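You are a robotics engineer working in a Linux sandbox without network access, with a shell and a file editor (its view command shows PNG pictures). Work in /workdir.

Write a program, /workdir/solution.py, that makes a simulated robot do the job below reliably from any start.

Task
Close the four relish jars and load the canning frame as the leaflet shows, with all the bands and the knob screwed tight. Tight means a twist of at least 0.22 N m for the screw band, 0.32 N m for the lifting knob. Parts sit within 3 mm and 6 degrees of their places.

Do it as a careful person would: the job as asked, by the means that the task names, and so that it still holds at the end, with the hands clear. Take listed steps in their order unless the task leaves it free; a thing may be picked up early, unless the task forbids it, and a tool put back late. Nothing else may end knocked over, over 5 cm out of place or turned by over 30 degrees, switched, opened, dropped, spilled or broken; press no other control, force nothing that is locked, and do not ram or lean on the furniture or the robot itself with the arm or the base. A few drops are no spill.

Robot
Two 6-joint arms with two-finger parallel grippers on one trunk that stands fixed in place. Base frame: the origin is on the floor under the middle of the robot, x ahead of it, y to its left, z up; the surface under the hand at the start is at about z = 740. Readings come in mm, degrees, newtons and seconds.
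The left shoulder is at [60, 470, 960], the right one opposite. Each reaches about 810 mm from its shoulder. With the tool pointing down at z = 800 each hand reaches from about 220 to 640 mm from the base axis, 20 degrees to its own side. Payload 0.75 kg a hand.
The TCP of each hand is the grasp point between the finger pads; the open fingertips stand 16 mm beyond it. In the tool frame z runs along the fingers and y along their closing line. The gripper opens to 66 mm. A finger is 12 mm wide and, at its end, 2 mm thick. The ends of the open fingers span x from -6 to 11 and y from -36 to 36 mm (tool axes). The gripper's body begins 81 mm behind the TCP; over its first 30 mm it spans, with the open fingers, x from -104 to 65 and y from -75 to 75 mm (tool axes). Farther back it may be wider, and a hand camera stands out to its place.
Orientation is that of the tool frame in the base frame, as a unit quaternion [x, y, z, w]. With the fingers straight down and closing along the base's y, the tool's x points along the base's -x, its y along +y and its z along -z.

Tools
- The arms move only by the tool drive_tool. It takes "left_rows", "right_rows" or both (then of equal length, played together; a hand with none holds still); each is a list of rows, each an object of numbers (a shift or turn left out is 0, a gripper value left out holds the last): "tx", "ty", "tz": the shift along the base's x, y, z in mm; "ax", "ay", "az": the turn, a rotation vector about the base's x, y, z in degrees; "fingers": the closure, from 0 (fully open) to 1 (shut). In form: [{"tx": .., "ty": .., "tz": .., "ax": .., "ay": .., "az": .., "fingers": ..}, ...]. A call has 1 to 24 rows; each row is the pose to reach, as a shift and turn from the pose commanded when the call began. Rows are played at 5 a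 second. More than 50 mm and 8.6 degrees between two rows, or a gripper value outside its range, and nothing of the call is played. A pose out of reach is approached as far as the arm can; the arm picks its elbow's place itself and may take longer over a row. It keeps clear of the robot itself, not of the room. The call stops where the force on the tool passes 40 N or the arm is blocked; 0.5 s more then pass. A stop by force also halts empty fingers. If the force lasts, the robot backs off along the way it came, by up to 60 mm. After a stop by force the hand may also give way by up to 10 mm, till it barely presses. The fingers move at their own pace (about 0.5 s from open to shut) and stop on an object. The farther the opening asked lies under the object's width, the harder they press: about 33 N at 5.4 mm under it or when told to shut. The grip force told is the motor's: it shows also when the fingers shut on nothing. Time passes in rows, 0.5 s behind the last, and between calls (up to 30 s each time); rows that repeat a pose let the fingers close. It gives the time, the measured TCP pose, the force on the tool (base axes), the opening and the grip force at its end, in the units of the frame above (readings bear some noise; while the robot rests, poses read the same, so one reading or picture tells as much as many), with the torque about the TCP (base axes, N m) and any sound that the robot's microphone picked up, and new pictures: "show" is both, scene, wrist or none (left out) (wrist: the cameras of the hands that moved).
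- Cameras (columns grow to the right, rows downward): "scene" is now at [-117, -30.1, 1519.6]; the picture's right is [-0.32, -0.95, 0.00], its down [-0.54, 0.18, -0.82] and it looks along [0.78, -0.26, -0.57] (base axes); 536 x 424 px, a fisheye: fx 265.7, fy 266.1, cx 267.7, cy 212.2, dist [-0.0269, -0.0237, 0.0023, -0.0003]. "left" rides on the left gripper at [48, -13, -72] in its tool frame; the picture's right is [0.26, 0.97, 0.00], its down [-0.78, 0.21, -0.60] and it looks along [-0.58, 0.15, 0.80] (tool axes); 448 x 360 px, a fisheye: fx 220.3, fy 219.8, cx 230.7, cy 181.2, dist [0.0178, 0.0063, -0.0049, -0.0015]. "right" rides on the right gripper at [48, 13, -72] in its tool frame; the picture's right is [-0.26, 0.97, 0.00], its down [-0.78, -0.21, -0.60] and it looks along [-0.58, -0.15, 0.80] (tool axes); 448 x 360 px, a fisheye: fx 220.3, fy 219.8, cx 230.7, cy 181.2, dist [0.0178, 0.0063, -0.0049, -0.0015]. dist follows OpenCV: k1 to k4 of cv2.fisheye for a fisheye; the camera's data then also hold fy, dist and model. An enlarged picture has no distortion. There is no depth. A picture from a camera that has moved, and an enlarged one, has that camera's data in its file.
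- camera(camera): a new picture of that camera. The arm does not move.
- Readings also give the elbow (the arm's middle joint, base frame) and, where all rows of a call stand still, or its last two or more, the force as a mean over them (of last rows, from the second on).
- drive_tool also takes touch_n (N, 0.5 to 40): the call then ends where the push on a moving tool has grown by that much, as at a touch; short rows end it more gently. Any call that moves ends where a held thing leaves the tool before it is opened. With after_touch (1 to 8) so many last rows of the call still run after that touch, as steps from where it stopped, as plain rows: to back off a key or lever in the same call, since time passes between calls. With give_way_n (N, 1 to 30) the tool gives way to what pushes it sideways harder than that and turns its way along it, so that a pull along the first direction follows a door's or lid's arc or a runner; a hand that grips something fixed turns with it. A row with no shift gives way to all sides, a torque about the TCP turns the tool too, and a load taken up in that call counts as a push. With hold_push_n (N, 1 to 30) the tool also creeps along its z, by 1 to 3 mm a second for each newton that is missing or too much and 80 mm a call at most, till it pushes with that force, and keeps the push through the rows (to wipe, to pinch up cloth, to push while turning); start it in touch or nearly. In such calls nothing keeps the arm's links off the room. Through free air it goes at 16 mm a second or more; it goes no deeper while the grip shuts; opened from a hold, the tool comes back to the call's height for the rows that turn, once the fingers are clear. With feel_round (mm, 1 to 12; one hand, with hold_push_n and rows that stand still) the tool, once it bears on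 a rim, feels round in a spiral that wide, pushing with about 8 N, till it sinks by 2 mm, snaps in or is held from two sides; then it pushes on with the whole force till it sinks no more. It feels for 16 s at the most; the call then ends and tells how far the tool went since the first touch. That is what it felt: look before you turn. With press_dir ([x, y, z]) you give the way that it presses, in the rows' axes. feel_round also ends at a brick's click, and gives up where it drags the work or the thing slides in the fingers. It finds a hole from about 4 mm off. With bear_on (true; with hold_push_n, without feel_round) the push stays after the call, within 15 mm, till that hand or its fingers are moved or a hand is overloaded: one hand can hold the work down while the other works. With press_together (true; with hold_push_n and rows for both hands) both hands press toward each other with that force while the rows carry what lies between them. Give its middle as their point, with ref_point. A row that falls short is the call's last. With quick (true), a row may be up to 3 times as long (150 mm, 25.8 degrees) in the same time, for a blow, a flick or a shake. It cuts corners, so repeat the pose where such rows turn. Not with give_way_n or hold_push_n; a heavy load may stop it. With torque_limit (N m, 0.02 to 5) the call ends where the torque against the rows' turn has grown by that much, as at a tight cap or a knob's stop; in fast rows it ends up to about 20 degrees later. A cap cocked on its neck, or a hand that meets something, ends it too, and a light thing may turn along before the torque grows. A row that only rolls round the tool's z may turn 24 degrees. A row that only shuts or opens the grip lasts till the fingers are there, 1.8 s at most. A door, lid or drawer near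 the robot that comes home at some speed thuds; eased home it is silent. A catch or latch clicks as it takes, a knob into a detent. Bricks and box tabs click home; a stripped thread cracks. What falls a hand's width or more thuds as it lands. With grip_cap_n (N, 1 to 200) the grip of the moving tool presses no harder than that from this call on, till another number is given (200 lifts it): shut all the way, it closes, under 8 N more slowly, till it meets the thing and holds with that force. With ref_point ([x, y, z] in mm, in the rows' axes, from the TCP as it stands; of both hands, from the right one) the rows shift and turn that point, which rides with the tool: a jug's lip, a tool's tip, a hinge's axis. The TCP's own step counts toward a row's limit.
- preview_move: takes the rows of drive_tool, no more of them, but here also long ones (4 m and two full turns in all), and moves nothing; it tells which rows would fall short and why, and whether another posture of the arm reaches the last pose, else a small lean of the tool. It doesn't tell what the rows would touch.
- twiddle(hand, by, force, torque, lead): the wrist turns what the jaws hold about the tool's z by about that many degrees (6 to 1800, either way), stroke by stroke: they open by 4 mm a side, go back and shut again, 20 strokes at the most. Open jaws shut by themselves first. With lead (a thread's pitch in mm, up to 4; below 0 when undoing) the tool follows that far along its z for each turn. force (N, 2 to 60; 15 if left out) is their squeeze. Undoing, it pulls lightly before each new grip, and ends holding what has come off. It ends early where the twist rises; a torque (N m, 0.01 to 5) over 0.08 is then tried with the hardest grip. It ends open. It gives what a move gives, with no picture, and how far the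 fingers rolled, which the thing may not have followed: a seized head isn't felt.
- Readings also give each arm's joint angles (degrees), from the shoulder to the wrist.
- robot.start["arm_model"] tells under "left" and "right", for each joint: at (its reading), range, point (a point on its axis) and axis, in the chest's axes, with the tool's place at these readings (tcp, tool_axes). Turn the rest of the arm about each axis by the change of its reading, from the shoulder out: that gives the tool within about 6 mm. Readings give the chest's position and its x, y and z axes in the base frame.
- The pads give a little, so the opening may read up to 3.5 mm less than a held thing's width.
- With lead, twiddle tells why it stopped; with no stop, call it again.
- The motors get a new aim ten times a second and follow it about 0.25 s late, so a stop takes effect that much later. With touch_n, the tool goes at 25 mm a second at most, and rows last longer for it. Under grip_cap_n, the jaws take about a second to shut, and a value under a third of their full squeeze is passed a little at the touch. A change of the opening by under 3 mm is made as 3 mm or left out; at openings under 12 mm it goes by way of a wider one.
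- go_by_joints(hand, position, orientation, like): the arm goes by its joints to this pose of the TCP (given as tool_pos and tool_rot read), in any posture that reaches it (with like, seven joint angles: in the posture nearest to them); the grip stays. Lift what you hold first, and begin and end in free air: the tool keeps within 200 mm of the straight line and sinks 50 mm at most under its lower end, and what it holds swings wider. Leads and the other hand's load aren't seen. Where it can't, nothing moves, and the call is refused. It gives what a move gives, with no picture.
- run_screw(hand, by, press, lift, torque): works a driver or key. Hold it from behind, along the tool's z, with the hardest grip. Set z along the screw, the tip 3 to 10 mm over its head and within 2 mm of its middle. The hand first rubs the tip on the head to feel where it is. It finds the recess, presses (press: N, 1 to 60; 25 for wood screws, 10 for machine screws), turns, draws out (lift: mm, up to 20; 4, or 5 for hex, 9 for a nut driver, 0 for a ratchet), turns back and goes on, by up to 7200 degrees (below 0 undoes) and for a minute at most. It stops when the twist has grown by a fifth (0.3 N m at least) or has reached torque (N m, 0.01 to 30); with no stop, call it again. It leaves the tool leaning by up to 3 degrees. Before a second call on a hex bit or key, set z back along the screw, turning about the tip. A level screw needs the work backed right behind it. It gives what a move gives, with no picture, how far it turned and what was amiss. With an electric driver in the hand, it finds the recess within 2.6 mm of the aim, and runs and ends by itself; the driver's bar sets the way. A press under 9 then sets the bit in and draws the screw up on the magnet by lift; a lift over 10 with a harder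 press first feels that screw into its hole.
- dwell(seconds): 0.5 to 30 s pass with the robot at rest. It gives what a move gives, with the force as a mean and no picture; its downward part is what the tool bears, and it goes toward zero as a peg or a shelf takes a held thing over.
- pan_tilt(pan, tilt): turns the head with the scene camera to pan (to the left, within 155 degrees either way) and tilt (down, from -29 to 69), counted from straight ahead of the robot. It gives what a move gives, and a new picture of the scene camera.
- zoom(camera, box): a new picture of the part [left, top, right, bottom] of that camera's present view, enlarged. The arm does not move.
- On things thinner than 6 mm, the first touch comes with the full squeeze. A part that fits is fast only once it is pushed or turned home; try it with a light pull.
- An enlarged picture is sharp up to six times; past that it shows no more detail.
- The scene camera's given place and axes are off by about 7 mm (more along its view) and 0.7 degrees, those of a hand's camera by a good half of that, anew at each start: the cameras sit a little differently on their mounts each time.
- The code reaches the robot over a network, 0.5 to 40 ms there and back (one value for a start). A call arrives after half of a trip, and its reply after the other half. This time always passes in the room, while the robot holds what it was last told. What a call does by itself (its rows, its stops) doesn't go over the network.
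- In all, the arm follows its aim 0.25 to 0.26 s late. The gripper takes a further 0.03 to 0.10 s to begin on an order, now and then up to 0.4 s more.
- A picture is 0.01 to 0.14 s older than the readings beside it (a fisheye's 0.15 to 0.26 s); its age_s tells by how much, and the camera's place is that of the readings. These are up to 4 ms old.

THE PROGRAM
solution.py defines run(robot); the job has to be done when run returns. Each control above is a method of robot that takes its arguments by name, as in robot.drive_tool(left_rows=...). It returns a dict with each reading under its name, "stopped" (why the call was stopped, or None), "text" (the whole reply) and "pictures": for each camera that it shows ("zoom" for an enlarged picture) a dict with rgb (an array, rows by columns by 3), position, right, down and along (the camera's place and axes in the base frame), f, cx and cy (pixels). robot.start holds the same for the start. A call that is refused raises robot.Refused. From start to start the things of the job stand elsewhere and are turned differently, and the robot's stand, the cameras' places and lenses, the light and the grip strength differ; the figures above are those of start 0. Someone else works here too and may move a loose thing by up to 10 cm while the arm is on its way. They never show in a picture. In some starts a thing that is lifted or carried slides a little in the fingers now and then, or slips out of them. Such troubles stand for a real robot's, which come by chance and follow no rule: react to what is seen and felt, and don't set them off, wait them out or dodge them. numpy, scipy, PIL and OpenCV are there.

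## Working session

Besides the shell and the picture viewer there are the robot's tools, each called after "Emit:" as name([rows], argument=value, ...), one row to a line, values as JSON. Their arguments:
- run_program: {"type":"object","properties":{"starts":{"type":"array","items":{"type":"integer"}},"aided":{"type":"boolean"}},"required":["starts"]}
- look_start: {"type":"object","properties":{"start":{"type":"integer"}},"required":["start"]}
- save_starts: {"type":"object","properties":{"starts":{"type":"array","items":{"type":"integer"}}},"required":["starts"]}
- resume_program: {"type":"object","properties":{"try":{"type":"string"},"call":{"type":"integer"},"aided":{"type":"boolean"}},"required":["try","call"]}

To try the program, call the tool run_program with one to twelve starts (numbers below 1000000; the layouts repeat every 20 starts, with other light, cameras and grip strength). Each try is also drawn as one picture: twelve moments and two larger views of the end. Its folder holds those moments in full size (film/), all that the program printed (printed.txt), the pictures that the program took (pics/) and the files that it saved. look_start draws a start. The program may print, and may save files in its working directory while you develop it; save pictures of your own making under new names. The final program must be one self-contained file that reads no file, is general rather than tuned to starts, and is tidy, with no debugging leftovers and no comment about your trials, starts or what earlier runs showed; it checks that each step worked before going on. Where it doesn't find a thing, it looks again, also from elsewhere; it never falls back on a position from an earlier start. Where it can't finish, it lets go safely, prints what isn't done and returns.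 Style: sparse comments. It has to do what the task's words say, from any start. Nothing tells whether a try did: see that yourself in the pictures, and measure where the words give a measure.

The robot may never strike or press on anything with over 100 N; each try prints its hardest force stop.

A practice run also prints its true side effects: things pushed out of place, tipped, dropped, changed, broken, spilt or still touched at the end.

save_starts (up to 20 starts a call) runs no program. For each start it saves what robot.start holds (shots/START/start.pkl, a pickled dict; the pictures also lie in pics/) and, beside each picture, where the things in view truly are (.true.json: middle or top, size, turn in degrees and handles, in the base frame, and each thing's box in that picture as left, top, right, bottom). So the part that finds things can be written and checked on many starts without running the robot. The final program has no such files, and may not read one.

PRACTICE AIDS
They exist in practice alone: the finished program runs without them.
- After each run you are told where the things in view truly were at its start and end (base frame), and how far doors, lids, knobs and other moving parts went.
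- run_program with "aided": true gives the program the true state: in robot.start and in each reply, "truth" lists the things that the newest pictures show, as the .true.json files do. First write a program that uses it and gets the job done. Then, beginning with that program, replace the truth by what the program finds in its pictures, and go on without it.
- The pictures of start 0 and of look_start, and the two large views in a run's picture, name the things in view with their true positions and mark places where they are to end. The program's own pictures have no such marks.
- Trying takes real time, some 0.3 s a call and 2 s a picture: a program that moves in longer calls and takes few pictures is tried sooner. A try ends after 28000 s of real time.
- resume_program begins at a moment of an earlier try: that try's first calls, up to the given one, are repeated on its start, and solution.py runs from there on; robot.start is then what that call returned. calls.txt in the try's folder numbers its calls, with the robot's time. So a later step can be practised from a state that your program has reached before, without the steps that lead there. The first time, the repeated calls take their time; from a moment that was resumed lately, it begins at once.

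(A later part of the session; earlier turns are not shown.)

```bash
cd /workdir && cat src/e_bench.py
```

```text
# ---------------------------------------------------------------- the cameras' picture of the table

class Head:
    """The scene camera."""

    def __init__(self, robot):
        self.robot, self.grey, self.lens = robot, None, None
        self.errors, self.expected, self.spread = np.zeros(6), np.zeros(6), np.array([7, 7, 7, .7, .7, .7])

    def face_table(self, tilt):
        self.lens = View(self.robot.pan_tilt(pan=0, tilt=tilt)["pictures"]["scene"])
        self.grey = table_grey(self.lens)

    def camera(self, q, mount, errors):
        return nudged(mount, errors)

    def picture(self, point, radius):
        reply = self.robot.zoom(camera="scene", box=self.lens.box(point, radius))
        view = View(reply["pictures"]["zoom"], self.grey)
        view.owner, view.q, view.mount = self, None, view.pose
        view.pose = self.camera(None, view.mount, self.errors)
        return view

    def tiles(self):
        return [self.picture(np.array([520, y, TABLE]), 235) for y in (435, 145, -145, -435)]


def table_grey(view):
    spots = square_grid(400, 10) * (.3, 1, 0) + (540, 0, TABLE)
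    uv = view.pixels(spots)[None]
    colours = view.sample(uv)[0][view.shows(uv)[0]]
    tint = np.ptp(colours, axis=1) / colours.max(1)
    return np.median(colours[tint <= np.median(tint)], 0)


def tune(views, covariance):
    """Sets the errors of the cameras' owners so that they explain where the views were taken from."""
    owners = list({v.owner: None for v in views})
    cuts = np.cumsum([len(o.errors) for o in owners])[:-1]
    wobble = np.concatenate([(.5, .5, .5, .15, .15, .15) if v.q is not None else (.1, .1, .1, .03, .03, .03)
                             for v in views])
    whiten = inv(np.linalg.cholesky(covariance + np.diag(wobble ** 2)))
    expected, spread = (np.concatenate(x) for x in zip(*[(o.expected, o.spread) for o in owners]))

    def misses(x):
        errors = dict(zip(owners, np.split(x, cuts)))
        off = np.concatenate([offset(v.pose, v.owner.camera(v.q, v.mount, errors[v.owner])) for v in views])
        return np.r_[whiten @ off, (x - expected) / spread]

    best = least_squares(misses, np.concatenate([o.errors for o in owners]), loss="soft_l1", f_scale=2,
                         diff_step=None, max_nfev=12)
    for owner, errors in zip(owners, np.split(best.x, cuts)):
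        owner.errors = errors


def align(view, parts, pivot, turns, half):
    """Lays a view whose pose is only roughly known on the parts; gives the share of edges that agree."""
    start = view.pose
    near = [p for p in parts if view.faces(p) and norm(p.at - view.eye) < 430]
    outlines = [o for o in (Outline(view, p, parts) for p in near) if len(o) > 8]
    if len(outlines) < 2:
        return 0.0
    shifts, best = square_grid(half, 2.5), (-1, start)
    for turn in turns:
        view.pose = nudged(frame(pivot), np.array([0, 0, 0, 0, 0, turn])) @ frame(-pivot) @ start
        scores = sum(o.scores(shifts, 2.5) * len(o) ** .5 for o in outlines)
        if scores.max() > best[0]:
            best = scores.max(), frame(-shifts[scores.argmax()]) @ view.pose
    view.pose = best[1]
    copies = [Part(p.kind, p.pose) for p in near]
    loose = {p: (p.pose, (1.2, 1.2, .3 + 1.5 * (p.kind == "ring"), .1, .1, 1)) for p in copies}
    outlines, _ = fit([view], {**loose, view: (start, (12, 12, 8, 5, 5, 5))}, spans=(9, 8, 6, 4, 3, 3, 2, 2))
    return float(np.mean([o.support() for o in outlines])) if outlines else 0.0


class Bench:
    """What stands where, as far as the cameras have shown."""
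    COUNTS = {"base": 1, "jar": 4, "band": 4, "knob": 1, "ring": 4, "plate": 1, "lid": 4, "cross": 1}
    VIEWPOINTS = [(480, 28, 0), (420, 42, -70), (570, 16, -30), (560, 38, 40), (400, 14, 90), (500, 30, 150)]

    def __init__(self, robot):
        self.robot = robot
        self.left, self.right = self.arms = Arm(robot, "left"), Arm(robot, "right")
        self.head, self.parts, self.lost, self.decoys = Head(robot), [], [], []
        self.unrest, self.dice = 0, np.random.default_rng(0)

    def of(self, kind):
        return [p for p in self.parts if p.kind == kind]

    def one(self, kind):
        if not self.of(kind):
            raise Trouble(f"no {kind} is to be seen")
        return self.of(kind)[0]

    def loose(self, kind):
        return [p for p in self.of(kind) if not p.on]

    def stack(self, root):
        return [root] + [q for p in self.parts if p.on is root for q in self.stack(p)]

    def shift(self, root, motion):
        for part in self.stack(root):
            part.pose = motion @ part.pose

    def lose(self, part):
        self.parts.remove(part)
        self.lost.append(part)

    def likeliest(self, part, motions, rate, enough=1.0):
        """Rates a part after each of these motions and keeps the best outcome; tells whether any was fair."""
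        before, best = [p.pose for p in self.parts], (.4, None)
        for motion in motions:
            self.shift(part, motion)
            best = max(best, (rate(), [p.pose for p in self.parts]), key=lambda outcome: outcome[0])
            self.restore(before)
            if best[0] > enough:
                break
        self.restore(best[1] or before)
        return best[1] is not None

    def restore(self, poses):
        for part, pose in zip(self.parts, poses):
            part.pose = pose

    @property
    def top(self):
        return self.one("rails").at[:2] + TOP

    def ready(self, arm):
        return frame((420, 380 * arm.sign, 1020), pointing(-14 * arm.sign))

    def park(self, arm):
        if not arm.parked:
            arm.jump(frame((200, 700 * arm.sign, 1050), pointing(58 * arm.sign)))
            arm.parked = True

    def use(self, arm):
        self.park(self.right if arm is self.left else self.left)
        if arm.parked:
            arm.jump(self.ready(arm))
            arm.parked = False

    def measure(self, views, root, aside, held=None, freed=None):
        """Fits a part with all that it bears, and tells how well the edges agree.

        freed is one of these parts and the spread of its pose, if that is the one to be judged."""
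        stack = self.stack(root)
        before = [p.pose for p in stack]
        loose = {p: (p.pose, (.8, .8, .02, .02, .02, .1) if p.kind == "jar" else (.4, .4, .02, .02, .02, .5))
                 for p in stack}
        loose[root] = resting(root, aside, .1 if views[0].owner is self.head else 1.2)
        if freed:
            loose[freed[0]] = freed[0].pose, freed[1]
        if held:
            loose[held] = held.pose, (1.5, 1.5, 1.5, 1, 1, 1)
        outlines, _ = fit(views, loose, self.parts, spans=(10, 8, 6, 4, 3, 3, 2, 2))
        share = agreement(outlines, self.stack(freed[0]) if freed else stack)
        note("measure", freed[0] if freed else root, loose, outlines, views, share)
        if share <= .4:
            for part, pose in zip(stack, before):
                part.pose = pose
        elif not root.aslant:
            self.shift(root, upright(root.pose, root.level) @ inv(root.pose))
        return share

    def vacant(self, part):
        """Whether a part could stand where it is thought to."""
        points = apply(part.pose, np.vstack([part.bulk.points, part.bulk.points * (1, 1, .3)]))
        if any(p.kind == part.kind and norm(p.at - part.at) < 8 for p in self.decoys):
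            return False
        return all(clearance(points, [p], 0) > (-12 if p.kind == "rails" else -6)
                   and (p.kind == "rails" or norm(p.at - part.at) > 14) for p in self.parts)

    def find(self, views, kind, count, area):
        """Adds those of the likeliest places to the parts that bear a closer look."""
        tried = []
        for pose in likely_places(views, kind, area):
            part = Part(kind, pose)
            if all(norm(part.at - other) > 14 for other in tried) and self.vacant(part):
                tried.append(part.at)
                if self.measure(views, part, 10) > .55 and self.vacant(part):
                    self.parts.append(part)
                    count, tried = count - 1, tried[:-1]
                if count == 0 or len(tried) > 6:
                    return

    def find_frame(self, views):
        base = self.one("base")
        for pose in [base.pose] + list(islice(likely_places(views, "base", self.top), 6)):
            turn = wrap(yaw_of(pose) - yaw_of(base.pose), 90)
            motion = standing(*pose[:3, 3], yaw_of(base.pose) + turn) @ inv(base.pose)
            self.shift(base, motion)
            if self.measure(views, base, 10) > .5:
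                return
            self.shift(base, inv(motion))

    def find_rails(self, views):
        self.find(views, "rails", 1, np.array([(250, -150), (560, 350)]))
        rails = self.one("rails")
        shifts = np.outer(np.arange(-80, 81), rails.pose[:3, 1])
        scores = Outline(self.head.picture(rails.at, 260), rails).scores(shifts, 1.5)
        rails.pose = frame(shifts[scores.argmax()]) @ rails.pose
        self.measure(views, rails, 6)

    def find_leaflet(self, views):
        rails = self.one("rails")
        leaflet = Part("leaflet", rails.pose @ frame((298, -90, 0)))
        leaflet.pose = frame(seek(views, [leaflet], self.parts, 90)) @ leaflet.pose
        if self.measure(views, leaflet, 10) > .5:
            middle = apply(inv(rails.pose), leaflet.at)[1]
            rails.bulk = furniture(middle - 219, middle + 219)

    def take_stock(self, views, kinds=COUNTS):
        """Confirms the parts that are still where they were, and searches for the others."""
        if not self.of("rails"):
            self.find_rails(views)
        self.find_leaflet(views)
        for part in [p for p in self.parts if p.kind != "rails" and not p.on]:
            if any(v.faces(part) for v in views) and self.measure(views, part, 6) < .5:
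                if len(self.stack(part)) > 1:
                    self.find_frame(views)
                else:
                    self.lose(part)
        for kind in kinds:
            if len(self.of(kind)) < self.COUNTS[kind]:
                self.find(views, kind, self.COUNTS[kind] - len(self.of(kind)), self.top)
        note("stock", [len(self.of(kind)) for kind in self.COUNTS])

    def survey(self, kinds=COUNTS):
        for arm in self.arms:
            self.park(arm)
        tiles = self.head.tiles()
        self.take_stock(tiles, kinds)
        return tiles

    def passable(self, arm, path, points, margin=3):
        """Whether the arm can follow a path, and keeps so far from the leaflet and the wall."""
        return arm.passes(path) and all(clearance(apply(T, points), self.of("rails")) > margin for T in path)

    def sweep(self, arm):
        """Leads the open hand over its half of the table, and halts at each viewpoint."""
        self.use(arm)
        for farthest, turn, roll in self.VIEWPOINTS:
            for reach in range(farthest, 330, -25):
                facing = -turn * arm.sign
                place = arm.shoulder * (1, 1, 0) + reach * heading(facing) + (950 if reach < 540 else 925) * UP
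                T = frame(place, pointing(facing, max(0, reach - 540) / 3, roll * arm.sign))
                there, back = arm.path(arm.pose, T, 40), arm.path(T, self.ready(arm), 40)
                if self.passable(arm, there + back, hand_points(66), 35):
                    arm.follow(there, fingers=0)
                    yield arm.picture()
                    break
        arm.move(self.ready(arm), 40)

    def search_by_hand(self, kind):
        for arm in self.arms:
            if missing := self.COUNTS[kind] - len(self.of(kind)):
                self.find([arm.hide_fingers(view, 66) for view in self.sweep(arm)], kind, missing, self.top)

    def look_round(self, arm):
        pictures, fingers, matched = [], [], []
        arm.grey, arm.errors = None, arm.expected.copy()
        for view in self.sweep(arm):
            pictures.append(view)
            if len(pictures) % 2 == 0:
                fingers.append(arm.picture(apply(arm.pose, (3, 0, 12)), 46))
        arm.find_fingers(fingers)
        for view in pictures:
            view.pose = arm.camera(view.q, view.mount, arm.errors)
            arm.hide_fingers(view, 66)
        arm.grey = np.median([table_grey(view) for view in pictures], 0)
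        for view in pictures:
            view.rgb /= np.float32(arm.grey)
            view.pose = arm.camera(view.q, view.mount, arm.errors)
            search = ((-1.5, 0, 1.5), 15) if matched else (np.arange(-8, 9, 2), 40)
            share = align(view, self.parts, arm.true_pose(view.q, arm.errors)[:3, 3], *search)
            note("align", arm.side, round(share, 2), offset(view.pose, arm.camera(view.q, view.mount, arm.errors)))
            if share > .6:
                matched.append(view)
                tune(matched, np.diag(np.tile(np.square((2, 2, 1.5, .5, .5, .5)), len(matched))))
        if len(matched) < 3:
            raise Trouble(f"the {arm.side} hand's camera could not be matched with the table")
        return matched

    def calibrate(self, views):
        """Learns from the parts on the table where the hands and cameras truly are."""
        loose = {v: (v.pose, (40, 40, 40, 10, 10, 10)) for v in views}
        loose.update({p: (p.pose, (30, 30, 3, 8, 8, .1)) if p.kind == "ring"
                      else (upright(p.pose, TABLE), (30, 30, .05, .05, .05, 20)) for p in self.parts})
        _, covariance = fit(views, loose, spans=(6, 4, 4, 3, 3, 2))
        n = 6 * len(views)
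        tune(views, covariance[:n, :n])
        for view in views:
            loose[view] = view.owner.camera(view.q, view.mount, view.owner.errors), (.5, .5, .5, .15, .15, .15)
        fit(views, loose, spans=(3, 2))
        for arm in self.arms:
            arm.pose = arm.true_pose(arm.q, arm.errors)
        note("calibrated", np.max([np.abs(offset(view.pose, loose[view][0])) for view in views], 0))

    def look(self, arm, root, half=0, aside=3.0, point=None, radius=None):
        """Measures a part, and with it the held one, in an enlarged picture of the hand's camera."""
        point = apply(root.pose, (0, 0, .6 * root.shape.height)) if point is None else point
        view = arm.hide_fingers(arm.picture(point, radius or 1.5 * root.shape.radius + 10), arm.gap)
        if arm.held:
            arm.held.pose = arm.pose @ arm.grip

        def rate():
            if half:
                self.shift(root, frame(seek([view], self.stack(root), self.parts, half)))
            return self.measure([view], root, aside, arm.held)

        turns = (0, 8, -8, 16, -16) if half and root.kind in SQUARE else (0,)
        if not self.likeliest(root, [standing(*root.at, turn) @ frame(-root.at) for turn in turns], rate, .6):
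            raise Trouble(f"the {root.kind} is not where it was")
        if arm.held:
            arm.grip = inv(arm.pose) @ arm.held.pose

    def check_grip(self, arm):
        """Measures how the part lies in the fingers; tells how far it has slid toward their tips."""
        part = arm.held
        part.pose = expected = arm.pose @ arm.grip
        middle = apply(part.pose, (0, 0, .6 * part.shape.height))
        view = arm.hide_fingers(arm.picture(middle, 1.5 * part.shape.radius + 14), arm.gap)
        tilt, outline = {"ring": 10, "knob": 1}.get(part.kind, 4), Outline(view, part, self.parts)
        starts = [expected]
        if len(outline) > 8:
            slides = lattice((-14, 0, -4), (14, 0, 22), 1.5) @ arm.pose[:3, :3].T
            starts.append(frame(slides[outline.scores(slides, 3).argmax()]) @ expected)
        best = .4, None
        for start, handicap in zip(starts, (0, .05)):
            part.pose = start
            outlines, _ = fit([view], {part: (start, (2, 2, 2, tilt, tilt, 3))}, self.parts, (16, 12, 8, 6, 4, 3, 2, 2))
            note("grip", part, {part: (expected,)}, outlines, [view], agreement(outlines, [part]))
            if agreement(outlines, [part]) - handicap > best[0]:
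                best = agreement(outlines, [part]), part.pose
        if best[1] is None:
            raise Trouble(f"the {part.kind} does not lie in the fingers as it should")
        part.pose = best[1]
        arm.grip = inv(arm.pose) @ part.pose
        return (part.at - expected[:3, 3]) @ arm.pose[:3, 2]
```

```bash
cd /workdir && cat src/c_vision.py
```

```text
# ---------------------------------------------------------------- fitting shapes to pictures

class Part:
    def __init__(self, kind, pose, shape=None):
        self.kind, self.pose = kind, pose
        self.shape, self.bulk = shape or SHAPES[kind], BULKS.get(kind)
        self.level, self.on, self.done, self.fallen = TABLE, None, False, False

    @property
    def at(self):
        return self.pose[:3, 3]

    @property
    def middle(self):
        return apply(self.pose, (0, 0, self.shape.height / 2))

    @property
    def aslant(self):
        """Whether it may lie other than upright on its level."""
        return self.fallen or self.kind == "ring" and not self.on

    @property
    def bearers(self):
        """The part itself and all that it rests on."""
        return [self] + (self.on.bearers if self.on else [])


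class View:
    """A picture, scaled so that the table is neutral grey, and the camera's pose."""

    def __init__(self, picture, grey=None):
        self.rgb = cv2.GaussianBlur(picture["rgb"].astype(np.float32), (0, 0), .7)
        if grey is not None:
            self.rgb /= np.float32(grey)
        self.size = np.array(self.rgb.shape[1::-1])
        self.focal = np.array([picture["f"], picture.get("fy", picture["f"])])
        self.centre = np.array([picture["cx"], picture["cy"]])
        self.dist = picture.get("dist")
        self.pose = camera_pose(picture)
        blank = np.pad(picture["rgb"].max(2) <= 6, 1, constant_values=True).astype(np.uint8)
        patches = cv2.connectedComponents(blank)[1]
        self.clear = cv2.erode(np.uint8(patches != patches[0, 0]), np.ones((5, 5), np.uint8))[1:-1, 1:-1].copy()

    @property
    def eye(self):
        return self.pose[:3, 3]

    def pixels(self, P):
        P = (P - self.eye) @ self.pose[:3, :3]
        if self.dist is None:
            scale = 1 / np.maximum(P[..., 2], 1e-3)
        else:
            r = np.maximum(np.hypot(P[..., 0], P[..., 1]), 1e-6)
            t = np.minimum(np.arctan2(r, P[..., 2]), 1.5)
            scale = t * np.polyval(np.r_[self.dist[::-1], 1], t * t) / r
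        return P[..., :2] * scale[..., None] * self.focal + self.centre

    def box(self, point, radius):
        half = int(np.clip(radius / norm(point - self.eye) * self.focal[0], 30, 150))
        middle = np.clip(self.pixels(np.array(point, float)), half, self.size - half).astype(int)
        return [*(middle - half).tolist(), *(middle + half).tolist()]

    def sample(self, uv, image=None):
        uv = np.clip(uv, -9, 9999).astype(np.float32)
        return cv2.remap(self.rgb if image is None else image, uv[..., 0], uv[..., 1], cv2.INTER_LINEAR)

    def faces(self, part):
        r, h = part.shape.radius * .7, part.shape.height
        P = apply(part.pose, [(0, 0, 0), (0, 0, h), (r, 0, h), (-r, 0, h), (0, r, h), (0, -r, h)])
        return bool(self.shows(self.pixels(P)[None]).any())

    def hide(self, corners):
        """Leaves out what lies behind the hull of these points."""
        t = np.linspace(0, 1, 7)[:, None, None, None]
        uv = self.pixels((corners[:, None] * t + corners * (1 - t)).reshape(-1, 3))
        cv2.fillConvexPoly(self.clear, cv2.convexHull(np.clip(uv, -3000, 3000).astype(np.int32)), 0)

    def shows(self, uv):
        return self.sample(uv.reshape(-1, uv.shape[-2], 2), self.clear).reshape(uv.shape[:-1]) > 0


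def first_hits(eye, P, parts):
    """Material, owner and depth beyond P of what the rays from the eye through P meet."""
    rays = unit(P - eye)
    material, owner, depth = np.zeros(len(P), int), np.full(len(P), -1), np.full(len(P), 1e3)
    for k, part in enumerate(parts):
        shape = part.shape
        to_middle = part.middle - P
        reach, abreast = np.hypot(shape.radius, shape.height / 2), np.sum(to_middle * rays, 1)
        near = np.flatnonzero((np.linalg.norm(np.cross(to_middle, rays), axis=1) < reach) & (abreast < reach + 90))
        if not len(near):
            continue
        depths = np.c_[abreast[near, None] + np.arange(-reach, reach, 1.4), np.tile(np.arange(-10, 10, .5), (len(near), 1))]
        start, way = apply(inv(part.pose), P[near]), rays[near] @ part.pose[:3, :3]
        met = shape.material(start[:, None] + way[:, None] * depths[..., None])
        depths[(met == 0) | (depths < -np.linalg.norm(P[near] - eye, axis=1)[:, None])] = 1e3
        first = np.arange(len(near)), depths.argmin(1)
        nearer = depths[first] < depth[near]
        i = near[nearer]
        material[i], owner[i], depth[i] = met[first][nearer], k, depths[first][nearer]
    return material, owner, depth


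class Outline:
    """The edge points of a part that a view should show, and the colour step at each."""

    def __init__(self, view, part, others=(), every=1):
        self.view, self.part = view, part
        parts = [part] + [p for p in others if p is not part]
        local, along = part.shape.edges(apply(inv(part.pose), view.eye))
        shown = np.flatnonzero(view.shows(view.pixels(apply(part.pose, local))[None])[0])[::every]
        local, along = local[shown], along[shown]
        P = apply(part.pose, local)
        side = unit(np.cross(P - view.eye, along @ part.pose[:3, :3].T))
        (m0, o0, d0), (m1, o1, d1) = (first_hits(view.eye, P + s * .4 * side, parts) for s in (1, -1))
        keep = (np.where(d0 < d1, o0, o1) == 0) & (np.minimum(d0, d1) < 4) & (np.maximum(d0, d1) > -1) & (m0 != m1)
        step = (COLOURS[m0] - COLOURS[m1])[keep]
        hue = step - step.mean(1, keepdims=True)
        tinted = np.linalg.norm(hue, axis=1) > .25
        step[tinted] = hue[tinted] + .15 * (step - hue)[tinted]
        self.cue = unit(step)
        self.either_way = np.isin(np.maximum(m0, m1)[keep], (METAL, FLANK, GLASS, MIRROR))
        self.cue[self.either_way] = 3 ** -.5
        self.local, self.along, self.side = local[keep], along[keep], side[keep] @ part.pose[:3, :3]

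    def __len__(self):
        return len(self.local)

    def project(self):
        pose, view = self.part.pose, self.view
        P = apply(pose, self.local)
        uv = view.pixels(P)
        slope = np.stack([view.pixels(P + .1 * e) - uv for e in np.eye(3)], 2) * 10
        tangent = unit(np.einsum("nij,nj->ni", slope, self.along @ pose[:3, :3].T))
        normal = tangent[:, ::-1] * (1, -1)
        gain = np.einsum("ni,nij->nj", normal, slope)
        sign = np.sign(np.sum(gain * (self.side @ pose[:3, :3].T), 1))[:, None]
        return P, uv, normal * sign, gain * sign

    def strength(self, ahead, behind):
        rise = np.sum((ahead - behind) * self.cue[:, None], 2) / ((ahead + behind).mean(2) / 2 + .25)
        return np.where(self.either_way[:, None], np.abs(rise), rise)

    def measure(self, span):
        """For each point, how many pixels off its edge lies, and how distinct it is."""
        P, uv, normal, gain = self.project()
        steps = np.arange(-span - 2, span + 3.)
        spots = uv[:, None] + normal[:, None] * steps[:, None]
        colours, shown = self.view.sample(spots), self.view.shows(spots)
        rise = np.sum((colours[:, 2:] - colours[:, :-2]) * self.cue[:, None], 2)
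        rise /= colours.mean((1, 2))[:, None] + .25
        rise = np.where(self.either_way[:, None], np.abs(rise), rise) * shown[:, 1:-1]
        peak = (rise[:, 1:-1] >= rise[:, :-2]) & (rise[:, 1:-1] > rise[:, 2:])
        best = (rise[:, 1:-1] * peak * np.exp(-.5 * (steps[2:-2] / span) ** 2)).argmax(1)
        n = np.arange(len(P))
        a, b, c = (rise[n, best + k] for k in range(3))
        off = steps[best + 2] + np.clip(.5 * (c - a) / np.maximum(2 * b - a - c, 1e-6), -.5, .5)
        return P, gain, off, np.clip(b * peak[n, best] / .08 - .25, 0, 1)

    def support(self):
        """The share of the points that lie on an edge of the right kind."""
        if len(self) < 8:
            return 0.0
        _, _, off, clarity = self.measure(4)
        return float(np.mean(clarity * (np.abs(off) < 1.5)))

    def scores(self, shifts, width):
        """Edge evidence for the part moved by each of the shifts."""
        P, _, normal, _ = self.project()
        uv = self.view.pixels(P[:, None] + shifts)
        image = cv2.GaussianBlur(self.view.rgb, (0, 0), .6 * width)
        ahead, behind = (self.view.sample(uv + s * width * normal[:, None], image) for s in (1, -1))
        return np.mean(np.tanh(self.strength(ahead, behind) / .25) * self.view.shows(uv), 0)

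    def votes(self, poses, width):
        """Edge evidence, summed over the points, for the part in each of some poses near its own."""
        view = self.view
        image = cv2.GaussianBlur(view.rgb, (0, 0), .6 * width * view.focal[0] / norm(self.part.at - view.eye))
        a, b = (view.pixels(placed(poses, self.local + s * width * self.side)) for s in (1, -1))
        strength = self.strength(view.sample(a, image), view.sample(b, image))
        return np.sum(np.tanh(strength / .25) * view.shows(a) * view.shows(b), 0)


def square_grid(half, step):
    ticks = np.arange(-half, half + step / 2, step)
    x, y = np.meshgrid(ticks, ticks)
    return np.c_[x.ravel(), y.ravel(), np.zeros(x.size)]


def seek(views, parts, others, half):
    """The level shift, up to half either way, that lays the parts best on the pictures."""
    outlines = [o for o in (Outline(v, p, others) for v in views for p in parts if v.faces(p)) if len(o) > 8]
    if not outlines:
        return np.zeros(3)
    step = max(1.0, half / 14)
    shifts = square_grid(half, step)
    width = max(1.5, step * views[0].focal[0] / norm(parts[0].at - views[0].eye))
    scores = np.average([o.scores(shifts, width) for o in outlines], 0, [len(o) for o in outlines])
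    return shifts[np.argmax(scores - .07 * np.linalg.norm(shifts, axis=1) / half)]


def fit(views, loose, others=(), spans=(8, 6, 4, 3, 2, 2)):
    """Moves parts and views till the parts' edges lie on the pictures' edges.

    loose maps each to its prior: a pose and the spread of its six coordinates. A part takes along what it bears.
    Returns the outlines and the covariance that is left."""
    column = {thing: slice(6 * k, 6 * k + 6) for k, thing in enumerate(loose)}
    stiffness = np.concatenate([1 / np.square(np.array(spread, float)) for _, spread in loose.values()])
    priors = {thing: pose for thing, (pose, _) in loose.items()}
    parts = [p for p in loose if isinstance(p, Part)]
    scene = parts + [p for p in others if p not in loose]
    outlines, hessian = [], np.diag(stiffness)
    for turn, span in enumerate(spans):
        if turn in (0, len(spans) // 2):
            outlines = [Outline(v, p, scene) for v in views for p in parts if v.faces(p)]
            outlines = [o for o in outlines if len(o) > 5]
        if not outlines:
            break
        rows, offs, weights = [], [], []
        for o in outlines:
            P, gain, off, clarity = o.measure(span)
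            row = np.zeros((len(P), len(stiffness)))
            for part in (p for p in o.part.bearers if p in loose):
                row[:, column[part]] = np.c_[gain, np.radians(np.cross(P - part.at, gain))]
            if o.view in column:
                row[:, column[o.view]] = -np.c_[gain, np.radians(np.cross(P - o.view.eye, gain))]
            rows.append(row), offs.append(off), weights.append(clarity)
        A, off, clarity = np.vstack(rows), np.concatenate(offs), np.concatenate(weights)
        strayed = np.concatenate([offset(thing.pose, priors[thing]) for thing in loose])
        step = np.zeros(len(stiffness))
        for scale in np.array([.8, .5, .35, .3]) * span:
            w = clarity / (1 + ((off - A @ step) / scale) ** 2) ** 2 / max(1.0, span / 3) ** 2
            hessian = A.T @ (A * w[:, None]) + np.diag(stiffness)
            step = np.linalg.solve(hessian, A.T @ (w * off) - stiffness * strayed)
        for thing in loose:
            motion = nudged(thing.pose, step[column[thing]]) @ inv(thing.pose)
            thing.pose = motion @ thing.pose
            for rider in (p for p in parts if thing in p.bearers[1:]):
                rider.pose, priors[rider] = motion @ rider.pose, motion @ priors[rider]
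    return outlines, inv(hessian)


def agreement(outlines, parts):
    """The share of the parts' edge points that the pictures bear out."""
    own = [o for o in outlines if o.part in parts]
    return sum(o.support() * len(o) for o in own) / max(sum(len(o) for o in own), 25)


def resting(part, aside, rise):
    """The prior of a part whose place is known to within so much."""
    if part.aslant:
        return part.pose, (aside, aside, 3, 10, 10, 5)
    return upright(part.pose, part.level), (aside, aside, rise, rise / 4, rise / 4, 5)


def likely_places(views, kind, area):
    """Poses within an area at which the pictures most resemble a part, best first."""
    radius = SHAPES[kind].radius
    step, half = (2.0, 60) if radius < 50 else (4.0, 112)
    yaws = np.arange(-45, 45, 6) if kind in SQUARE else [0]
    shifts, found = square_grid(half, step), []
    for middle in lattice(*(np.c_[area + [[half], [-half]], [TABLE + 5 * (kind == "ring")] * 2]), 2 * half):
        view = min(views, key=lambda v: norm(v.pixels(middle) / v.size - .5))
        width = max(1.5, .8 * step * view.focal[0] / norm(middle - view.eye))
        for yaw in yaws:
            outline = Outline(view, Part(kind, standing(*middle, yaw)), every=4 if kind in SQUARE else 2)
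            if len(outline) > 15:
                scores = outline.scores(shifts, width).astype(np.float32)
                peaks = scores == cv2.dilate(scores.reshape(int(len(shifts) ** .5), -1), np.ones((7, 7))).ravel()
                found += [(scores[k], (*(middle + shifts[k]), yaw)) for k in np.argsort(-scores * peaks)[:8]]
    return (standing(*place) for _, place in sorted(found, reverse=True))


def relief(parts, middle, half):
    """A function that gives the height of what lies on the table at points round a middle."""
    spots = square_grid(half, 3) + (*middle[:2], TABLE + 50)
    tops = np.maximum(TABLE, TABLE + 50 - first_hits(middle + 1e5 * UP, spots, parts)[2])
    tops = cv2.erode(tops.reshape(int(len(spots) ** .5), -1), np.ones((4, 4)))
    return lambda P: tops[tuple(np.clip((P[..., k] - spots[0, k]) / 3, 0, len(tops) - 1).astype(int) for k in (1, 0))]


def scatter(part, n, spread):
    """So many poses round that of a part, shifted and turned about its middle by up to the spread."""
    steps, poses = np.random.default_rng(n).uniform(-1, 1, (n, 6)) * spread, np.tile(np.eye(4), (n, 1, 1))
    tilts, yaws = (Rotation.from_rotvec(np.radians(steps[:, 3:] * axes)) for axes in ((1, 1, 0), UP))
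    poses[:, :3, :3] = (tilts * yaws).as_matrix() @ part.pose[:3, :3]
    poses[:, :3, 3] = part.middle + steps[:, :3] - poses[:, :3, 2] * part.shape.height / 2
    return poses


def ranked(views, part, poses, width, others=()):
    """The twenty of these poses of a part that the views support best, each with its score."""
    every = max(1, len(part.shape.edges(UP)[0]) // 180)
    outlines = [o for o in (Outline(view, part, others, every) for view in views) if len(o) > 5]
    scores = sum((o.votes(poses, width) for o in outlines), np.zeros(len(poses))) / max(sum(map(len, outlines)), 90)
    return [(scores[k], poses[k]) for k in np.argsort(-scores)[:20]]


def any_posture(views, kind, middle, others):
    """The best match for a part that rests anyhow on the others near a point, and how well its edges agree."""
    ground, flat, found = relief(others, middle, 240), kind in SQUARE, []
    tilts = [(0, 1), (45, 6), (90, 9), (135, 6), (180, 1)][:1 if flat else 5 if kind in TUMBLING else 3]
    turns = [rot(tilt * heading(360 * k / n)) for tilt, n in tilts for k in range(n)]
    for spot in square_grid(73, 73) + (*middle[:2], TABLE + 35):
        for R in turns:
            part = Part(kind, frame(spot - R[:, 2] * SHAPES[kind].height / 2, R))
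            poses = scatter(part, 12000 if flat else 700, (37, 37, 0, 28, 28, 45 if flat else 22))
            P = placed(poses, part.bulk.points[::len(part.bulk.points) // 40])
            poses[:, 2, 3] += np.max(ground(P) - P[..., 2], 0)
            found += ranked(views, part, poses, 4)[:20 if flat else 2]
    for keep, reach, width in (60, 8, 3), (20, 5, 2), (6, 3, 1.5):
        rough, found = sorted(found, key=lambda f: -f[0]), []
        for _, pose in rough:
            part = Part(kind, pose)
            new = all(norm(part.middle - p.middle) > 18 for p in others if p.kind == kind)
            if new and len(found) < keep and all(np.abs(offset(pose, f[1])[:5]).max() > reach for f in found):
                poses = scatter(part, 800, reach * np.repeat([1, .8 if flat else 1.6], 3))
                found.append(ranked(views, part, poses, width, others)[0])
    parts = [Part(kind, pose) for _, pose in found]
    if kind in TUMBLING:
        parts += [Part(kind, p.pose @ frame(2 * TUMBLING[kind] * UP, rot((180, 0, 0)))) for p in parts[:2]]
    best = -1.0, 0.0, None
    for part in parts:
        outlines, _ = fit(views, {part: (part.pose, (5, 5, 5, 6, 6, 6))}, others, (10, 8, 6, 4, 3, 3, 2, 2))
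        share = agreement(outlines, [part]) * min(1, sum(map(len, outlines)) / 120)
        P = apply(part.pose, part.bulk.points)
        merit = share - .01 * min(10, abs(np.min(P[:, 2] - ground(P))))
        if merit > best[0] and all(norm(part.middle - p.middle) > 18 for p in others if p.kind == kind):
            best = merit, share, part
    return best[1:]
```

```bash
cd /workdir && cat dev/inject.py dev/load.py mk.sh lg.sh final.py; cat tmp/mc.py
```

```text
import random
_follow=Arm.follow
def follow(s,path,rest=1,**k):
    st=[f.name for f in traceback.extract_stack()]
    job=G['job']
    if s.held and st[-2] in('travel','draw_near') and 'recover' not in st and G.get('drop',{}).get(s.held.kind,0)>0 and len(path)>3:
        kind=s.held.kind; base=job.one('base'); P=np.array([(T@s.grip)[:3,3] for T in path])
        near=np.abs(apply(inv(base.pose),P)[:,:2]).max(1)<85+min(s.held.bulk.radius,83)
        if 'bring' in st and near[:-1].any() and sum(p.done for p in job.of(kind))>=G.get('after',{}).get(kind,0):
            rng=G.setdefault('rng',random.Random(int(base.at[0]*100))); i=rng.choice(list(np.flatnonzero(near[:-1]))); G['drop'][kind]-=1
            _follow(s,path[:i+1],0); at=(s.pose@s.grip)[:3,3]
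            try: _follow(s,path[i+1:i+2],2,fingers=max(0,1-(s.gap+14)/66))
            except Trouble: pass
            s.set_fingers(0,4); G['dropped']=(kind,at,s.held)
            log('INJECT',kind,apply(inv(base.pose),at),f'{near.sum()}/{len(path)}')
            raise Trouble('injected drop')
    return _follow(s,path,rest,**k)
Arm.follow=follow
def truth_near(kind,at):
    job=G['job']; B=job.one('base').pose
    return [(apply(inv(B),t['centre']).round().tolist(),t['tilt']) for t in G['spy'].truth or [] if KIND.get(t['name'])==kind and all(norm(t['centre'][:2]-p.at[:2])>16 for p in job.of(kind))]

def lottery(robot):
    r=random.Random(int(sum(robot.start['left_tool_pos'])*10+robot.start['right_tool_pos'][0]*1000))
    G['drop']={'plate':int(r.random()<.1),'jar':int(r.random()<.5),'ring':r.choice([0,1,1,2]),'lid':int(r.random()<.6),'band':int(r.random()<.3),'cross':int(r.random()<.6)}
    G['after']={k:r.randrange(4) for k in('jar','ring','lid','band')}
    log('LOTTERY',G['drop'],G['after'],os.getcwd())
import os,glob,json,pickle,sys,time,traceback
for f in sorted(glob.glob('src/[a-g]_*.py')): exec(open(f).read())
exec(open('dev/devlib.py').read().split('_call=Arm.call')[0])
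def note(*a): pass
class R: pass
def load(run,tag):
    return restore(R(),pickle.load(open(f'runs/{run}/ck/{tag}.pkl','rb')))
import zlib
from PIL import Image
def stream(f):
    out=[]
    with open(f,'rb') as h:
        while True:
            try: out.append(pickle.load(h))
            except EOFError: return out
_idx={}
def picture(run,crc):
    if run not in _idx:
        c=f'tmp/crc_{run}.pkl'
        if not os.path.exists(c): pickle.dump({zlib.crc32(np.ascontiguousarray(np.array(Image.open(f).convert('RGB'))).tobytes()):f for f in glob.glob(f'runs/{run}/pics/*.png')},open(c,'wb'))
        _idx[run]=pickle.load(open(c,'rb'))
    f=_idx[run].get(crc)
    if not f: return None
    d=json.load(open(f[:-4]+'.json')); d['rgb']=np.array(Image.open(f).convert('RGB')); return d
def rebuild(run,r):
    p=picture(run,r['crc'])
    if p is None: return None
    v=View(p,r['grey']); v.pose=r['pose']; v.clear=np.frombuffer(zlib.decompress(r['mask']),np.uint8).reshape(v.clear.shape).copy()
    P=[Part(k,T) for k,T,l,o in r['parts']]
    for p,(k,T,l,o) in zip(P,r['parts']): p.level=l; p.on=None if o is None else P[o]
    return v,P,dict(zip(P,r['loose']))
def true_of(r,p):
    c=[t for t in r['truth'] if KIND.get(t['name'])==p.kind]
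    t=min(c,key=lambda t:norm(t['centre'][:2]-p.at[:2])) if c else None
    return t if t and norm(t['centre'][:2]-p.at[:2])<25 else None
#!/bin/bash
# mk.sh "python overrides | dev file names" [RUN TAG]
cd /workdir
cat src/[a-g]_*.py dev/devlib.py dev/inject.py > solution.py
if [ -n "$2" ]; then f=$(ls runs/$2*/ck/$3.pkl); echo "BLOB='$(base64 -w0 $f)'" >> solution.py; python -c "import pickle;print('$f call',pickle.load(open('$f','rb'))['n'])"; fi
w=${1%% *}; if [ -f "dev/$w.py" ]; then cat dev/$w.py >> solution.py; echo "${1#$w}" | sed 's/^ //' >> solution.py; else echo "$1" >> solution.py; fi
python -m py_compile solution.py
#!/bin/bash
# lg.sh RUN [from] [to] [exclude]
for d in $( [ -d /workdir/runs/$1 ] && echo /workdir/runs/$1 || echo /workdir/runs/$1* ); do echo "== $d"; awk -F'[][]' -v a=${2:-48} -v b=${3:-99999} '($2>=a && $2<=b) || $0 !~ /^\[/' $d/log.txt | grep -Ev "${4:-^zzz}" | sed -E 's/Grasp\(facing=(np.int64\()?(-?[0-9]+)\)?, lean=([0-9.]+), roll=([0-9.-]+), around=([0-9.-]+)\)/G(\2,\3,\4,\5)/; s/  +/ /g; s/\[ /[/g; s/measure/m/; s/ tilt 0\/0//g' | cut -c1-190; done
"""Builds solution.py from src without the development notes."""
import glob,re,ast,sys
text=''.join(open(f).read() for f in sorted(glob.glob('src/[a-g]_*.py')))
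lines=text.split('\n'); tree=ast.parse(text); drop=set()
for n in ast.walk(tree):
    if isinstance(n,ast.Expr) and isinstance(n.value,ast.Call) and getattr(n.value.func,'id','')=='note':
        drop|=set(range(n.lineno-1,n.end_lineno))
text='\n'.join(l for k,l in enumerate(lines) if k not in drop)
text=text.replace('except Trouble as trouble:\n                setbacks','except Trouble:\n                setbacks')
text=re.sub(r'\n{2,}(# -{20})',r'\n\n\n\1',text)
assert 'note(' not in text and 'judge' not in text.replace('judged','')
ast.parse(text); open(sys.argv[1] if len(sys.argv)>1 else 'solution.py','w').write(text)
print(len(text.split('\n')),'lines; longest',max(map(len,text.split('\n'))))
exec(open('dev/load.py').read())
kind=sys.argv[1]; N=int(sys.argv[2]); rng=np.random.default_rng(int(sys.argv[3]))
runs=[os.path.basename(d) for d in sorted(glob.glob('runs/076_*')) if os.path.exists(d+'/ck/knob1.pkl')]
prev={'jar':['plate1','jar1','jar2','jar3'],'ring':['jar4','ring1','ring2','ring3'],'lid':['ring4','lid1','lid3'],'band':['lid4','band2'],'knob':['cross1']}[kind]
def touch(part,O):
    P=apply(part.pose,np.vstack([circle(r,z,n=60)[0] for r0,r1,z0,z1 in part.bulk.tubes for r in (r0,r1) for z in (z0,z1)])); return clearance(P,O,5),P
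for it in range(N):
    run=rng.choice(runs); j=load(run,rng.choice(prev)); part=j.candidates(kind)[0]; B=j.one('base').pose; O=[p for p in j.parts if p is not part]; low,high=j.top
    for a in j.arms: a.parked=True
    for _ in range(20000):
        h=rng.uniform(0,360)
        if kind=='jar' or sys.argv[4:]:
            R_=rot({'jar':90,'ring':0}.get(kind,180)*heading(h)); c=B[:3,3]+rng.uniform(110,260)*heading(rng.uniform(0,360)); z=TABLE; ok=lambda cl:cl>0
        else:
            R_=rot(rng.uniform(60,90)*rng.choice([1,-1])*heading(h))@rot((180*(kind!='ring')*rng.integers(2),0,0)); c=apply(B,(*rng.uniform(-78,78,2),0)); z=TABLE+36.5; ok=lambda cl:-.3<cl<.6
        part.pose=frame(c-R_[:,2]*part.shape.height/2,R_); _,P=touch(part,[]); part.pose=up(part.pose,z+.3-P[:,2].min())
        cl,P=touch(part,[p for p in O if z==TABLE or p.kind!='plate']); lowp=apply(inv(B),P[P[:,2].argmin()])
        if ok(cl) and (c[:2]>low+30).all() and (c[:2]<high-30).all() and (z==TABLE or np.abs(lowp[:2]).max()<80): break
    part.fallen=True; part.level=part.at[2]; t=time.time()
    nearer=np.clip(norm((part.at-j.left.shoulder)[:2])-30,558,700); spots=j.free_spots(part,0,nearer); got={}
    def then(arm,carry):
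        c,T=j.staging(arm,carry,spots); got[carry.origin.tobytes()]=(c,T,carry); return c
    arm,g=j.plan(part,j.arms,50,then); s=''
    if arm:
        c,T,carry=got[g.pose(part).tobytes()]; end=T@carry.grip
        s=f'{arm.side[0]} f{g.facing} l{g.lean} r{g.roll:.0f} room {j.room(g.pose(part),hand_points(opening_for(part))):.1f} end tilt {tilt_of(end):.0f} r{norm((end[:3,3]-j.left.shoulder)[:2]):.0f} h{wrap(bearing(end[:3,2])-bearing(end[:3,3]-j.left.shoulder)):.0f}'
        if kind=='jar' and tilt_of(end)>60:
            part.pose=end; spots=j.free_spots(part,0,558); a2,g2=j.plan(part,j.arms,50,then); s+=' then '+(f'l{g2.lean} tilt {tilt_of(got[g2.pose(part).tobytes()][1]@got[g2.pose(part).tobytes()][2].grip):.0f}' if a2 else 'NONE'); part.pose=carry.origin@carry.grip
    print(run[9:],apply(inv(B),part.middle).round(),f'r{norm((part.middle-j.left.shoulder)[:2]):.0f} tilt {tilt_of(part.pose):.0f} h{wrap(bearing(part.pose[:3,2])-bearing(part.at-j.left.shoulder)):.0f}',s or 'NONE',f'{time.time()-t:.0f}s',flush=True)
```

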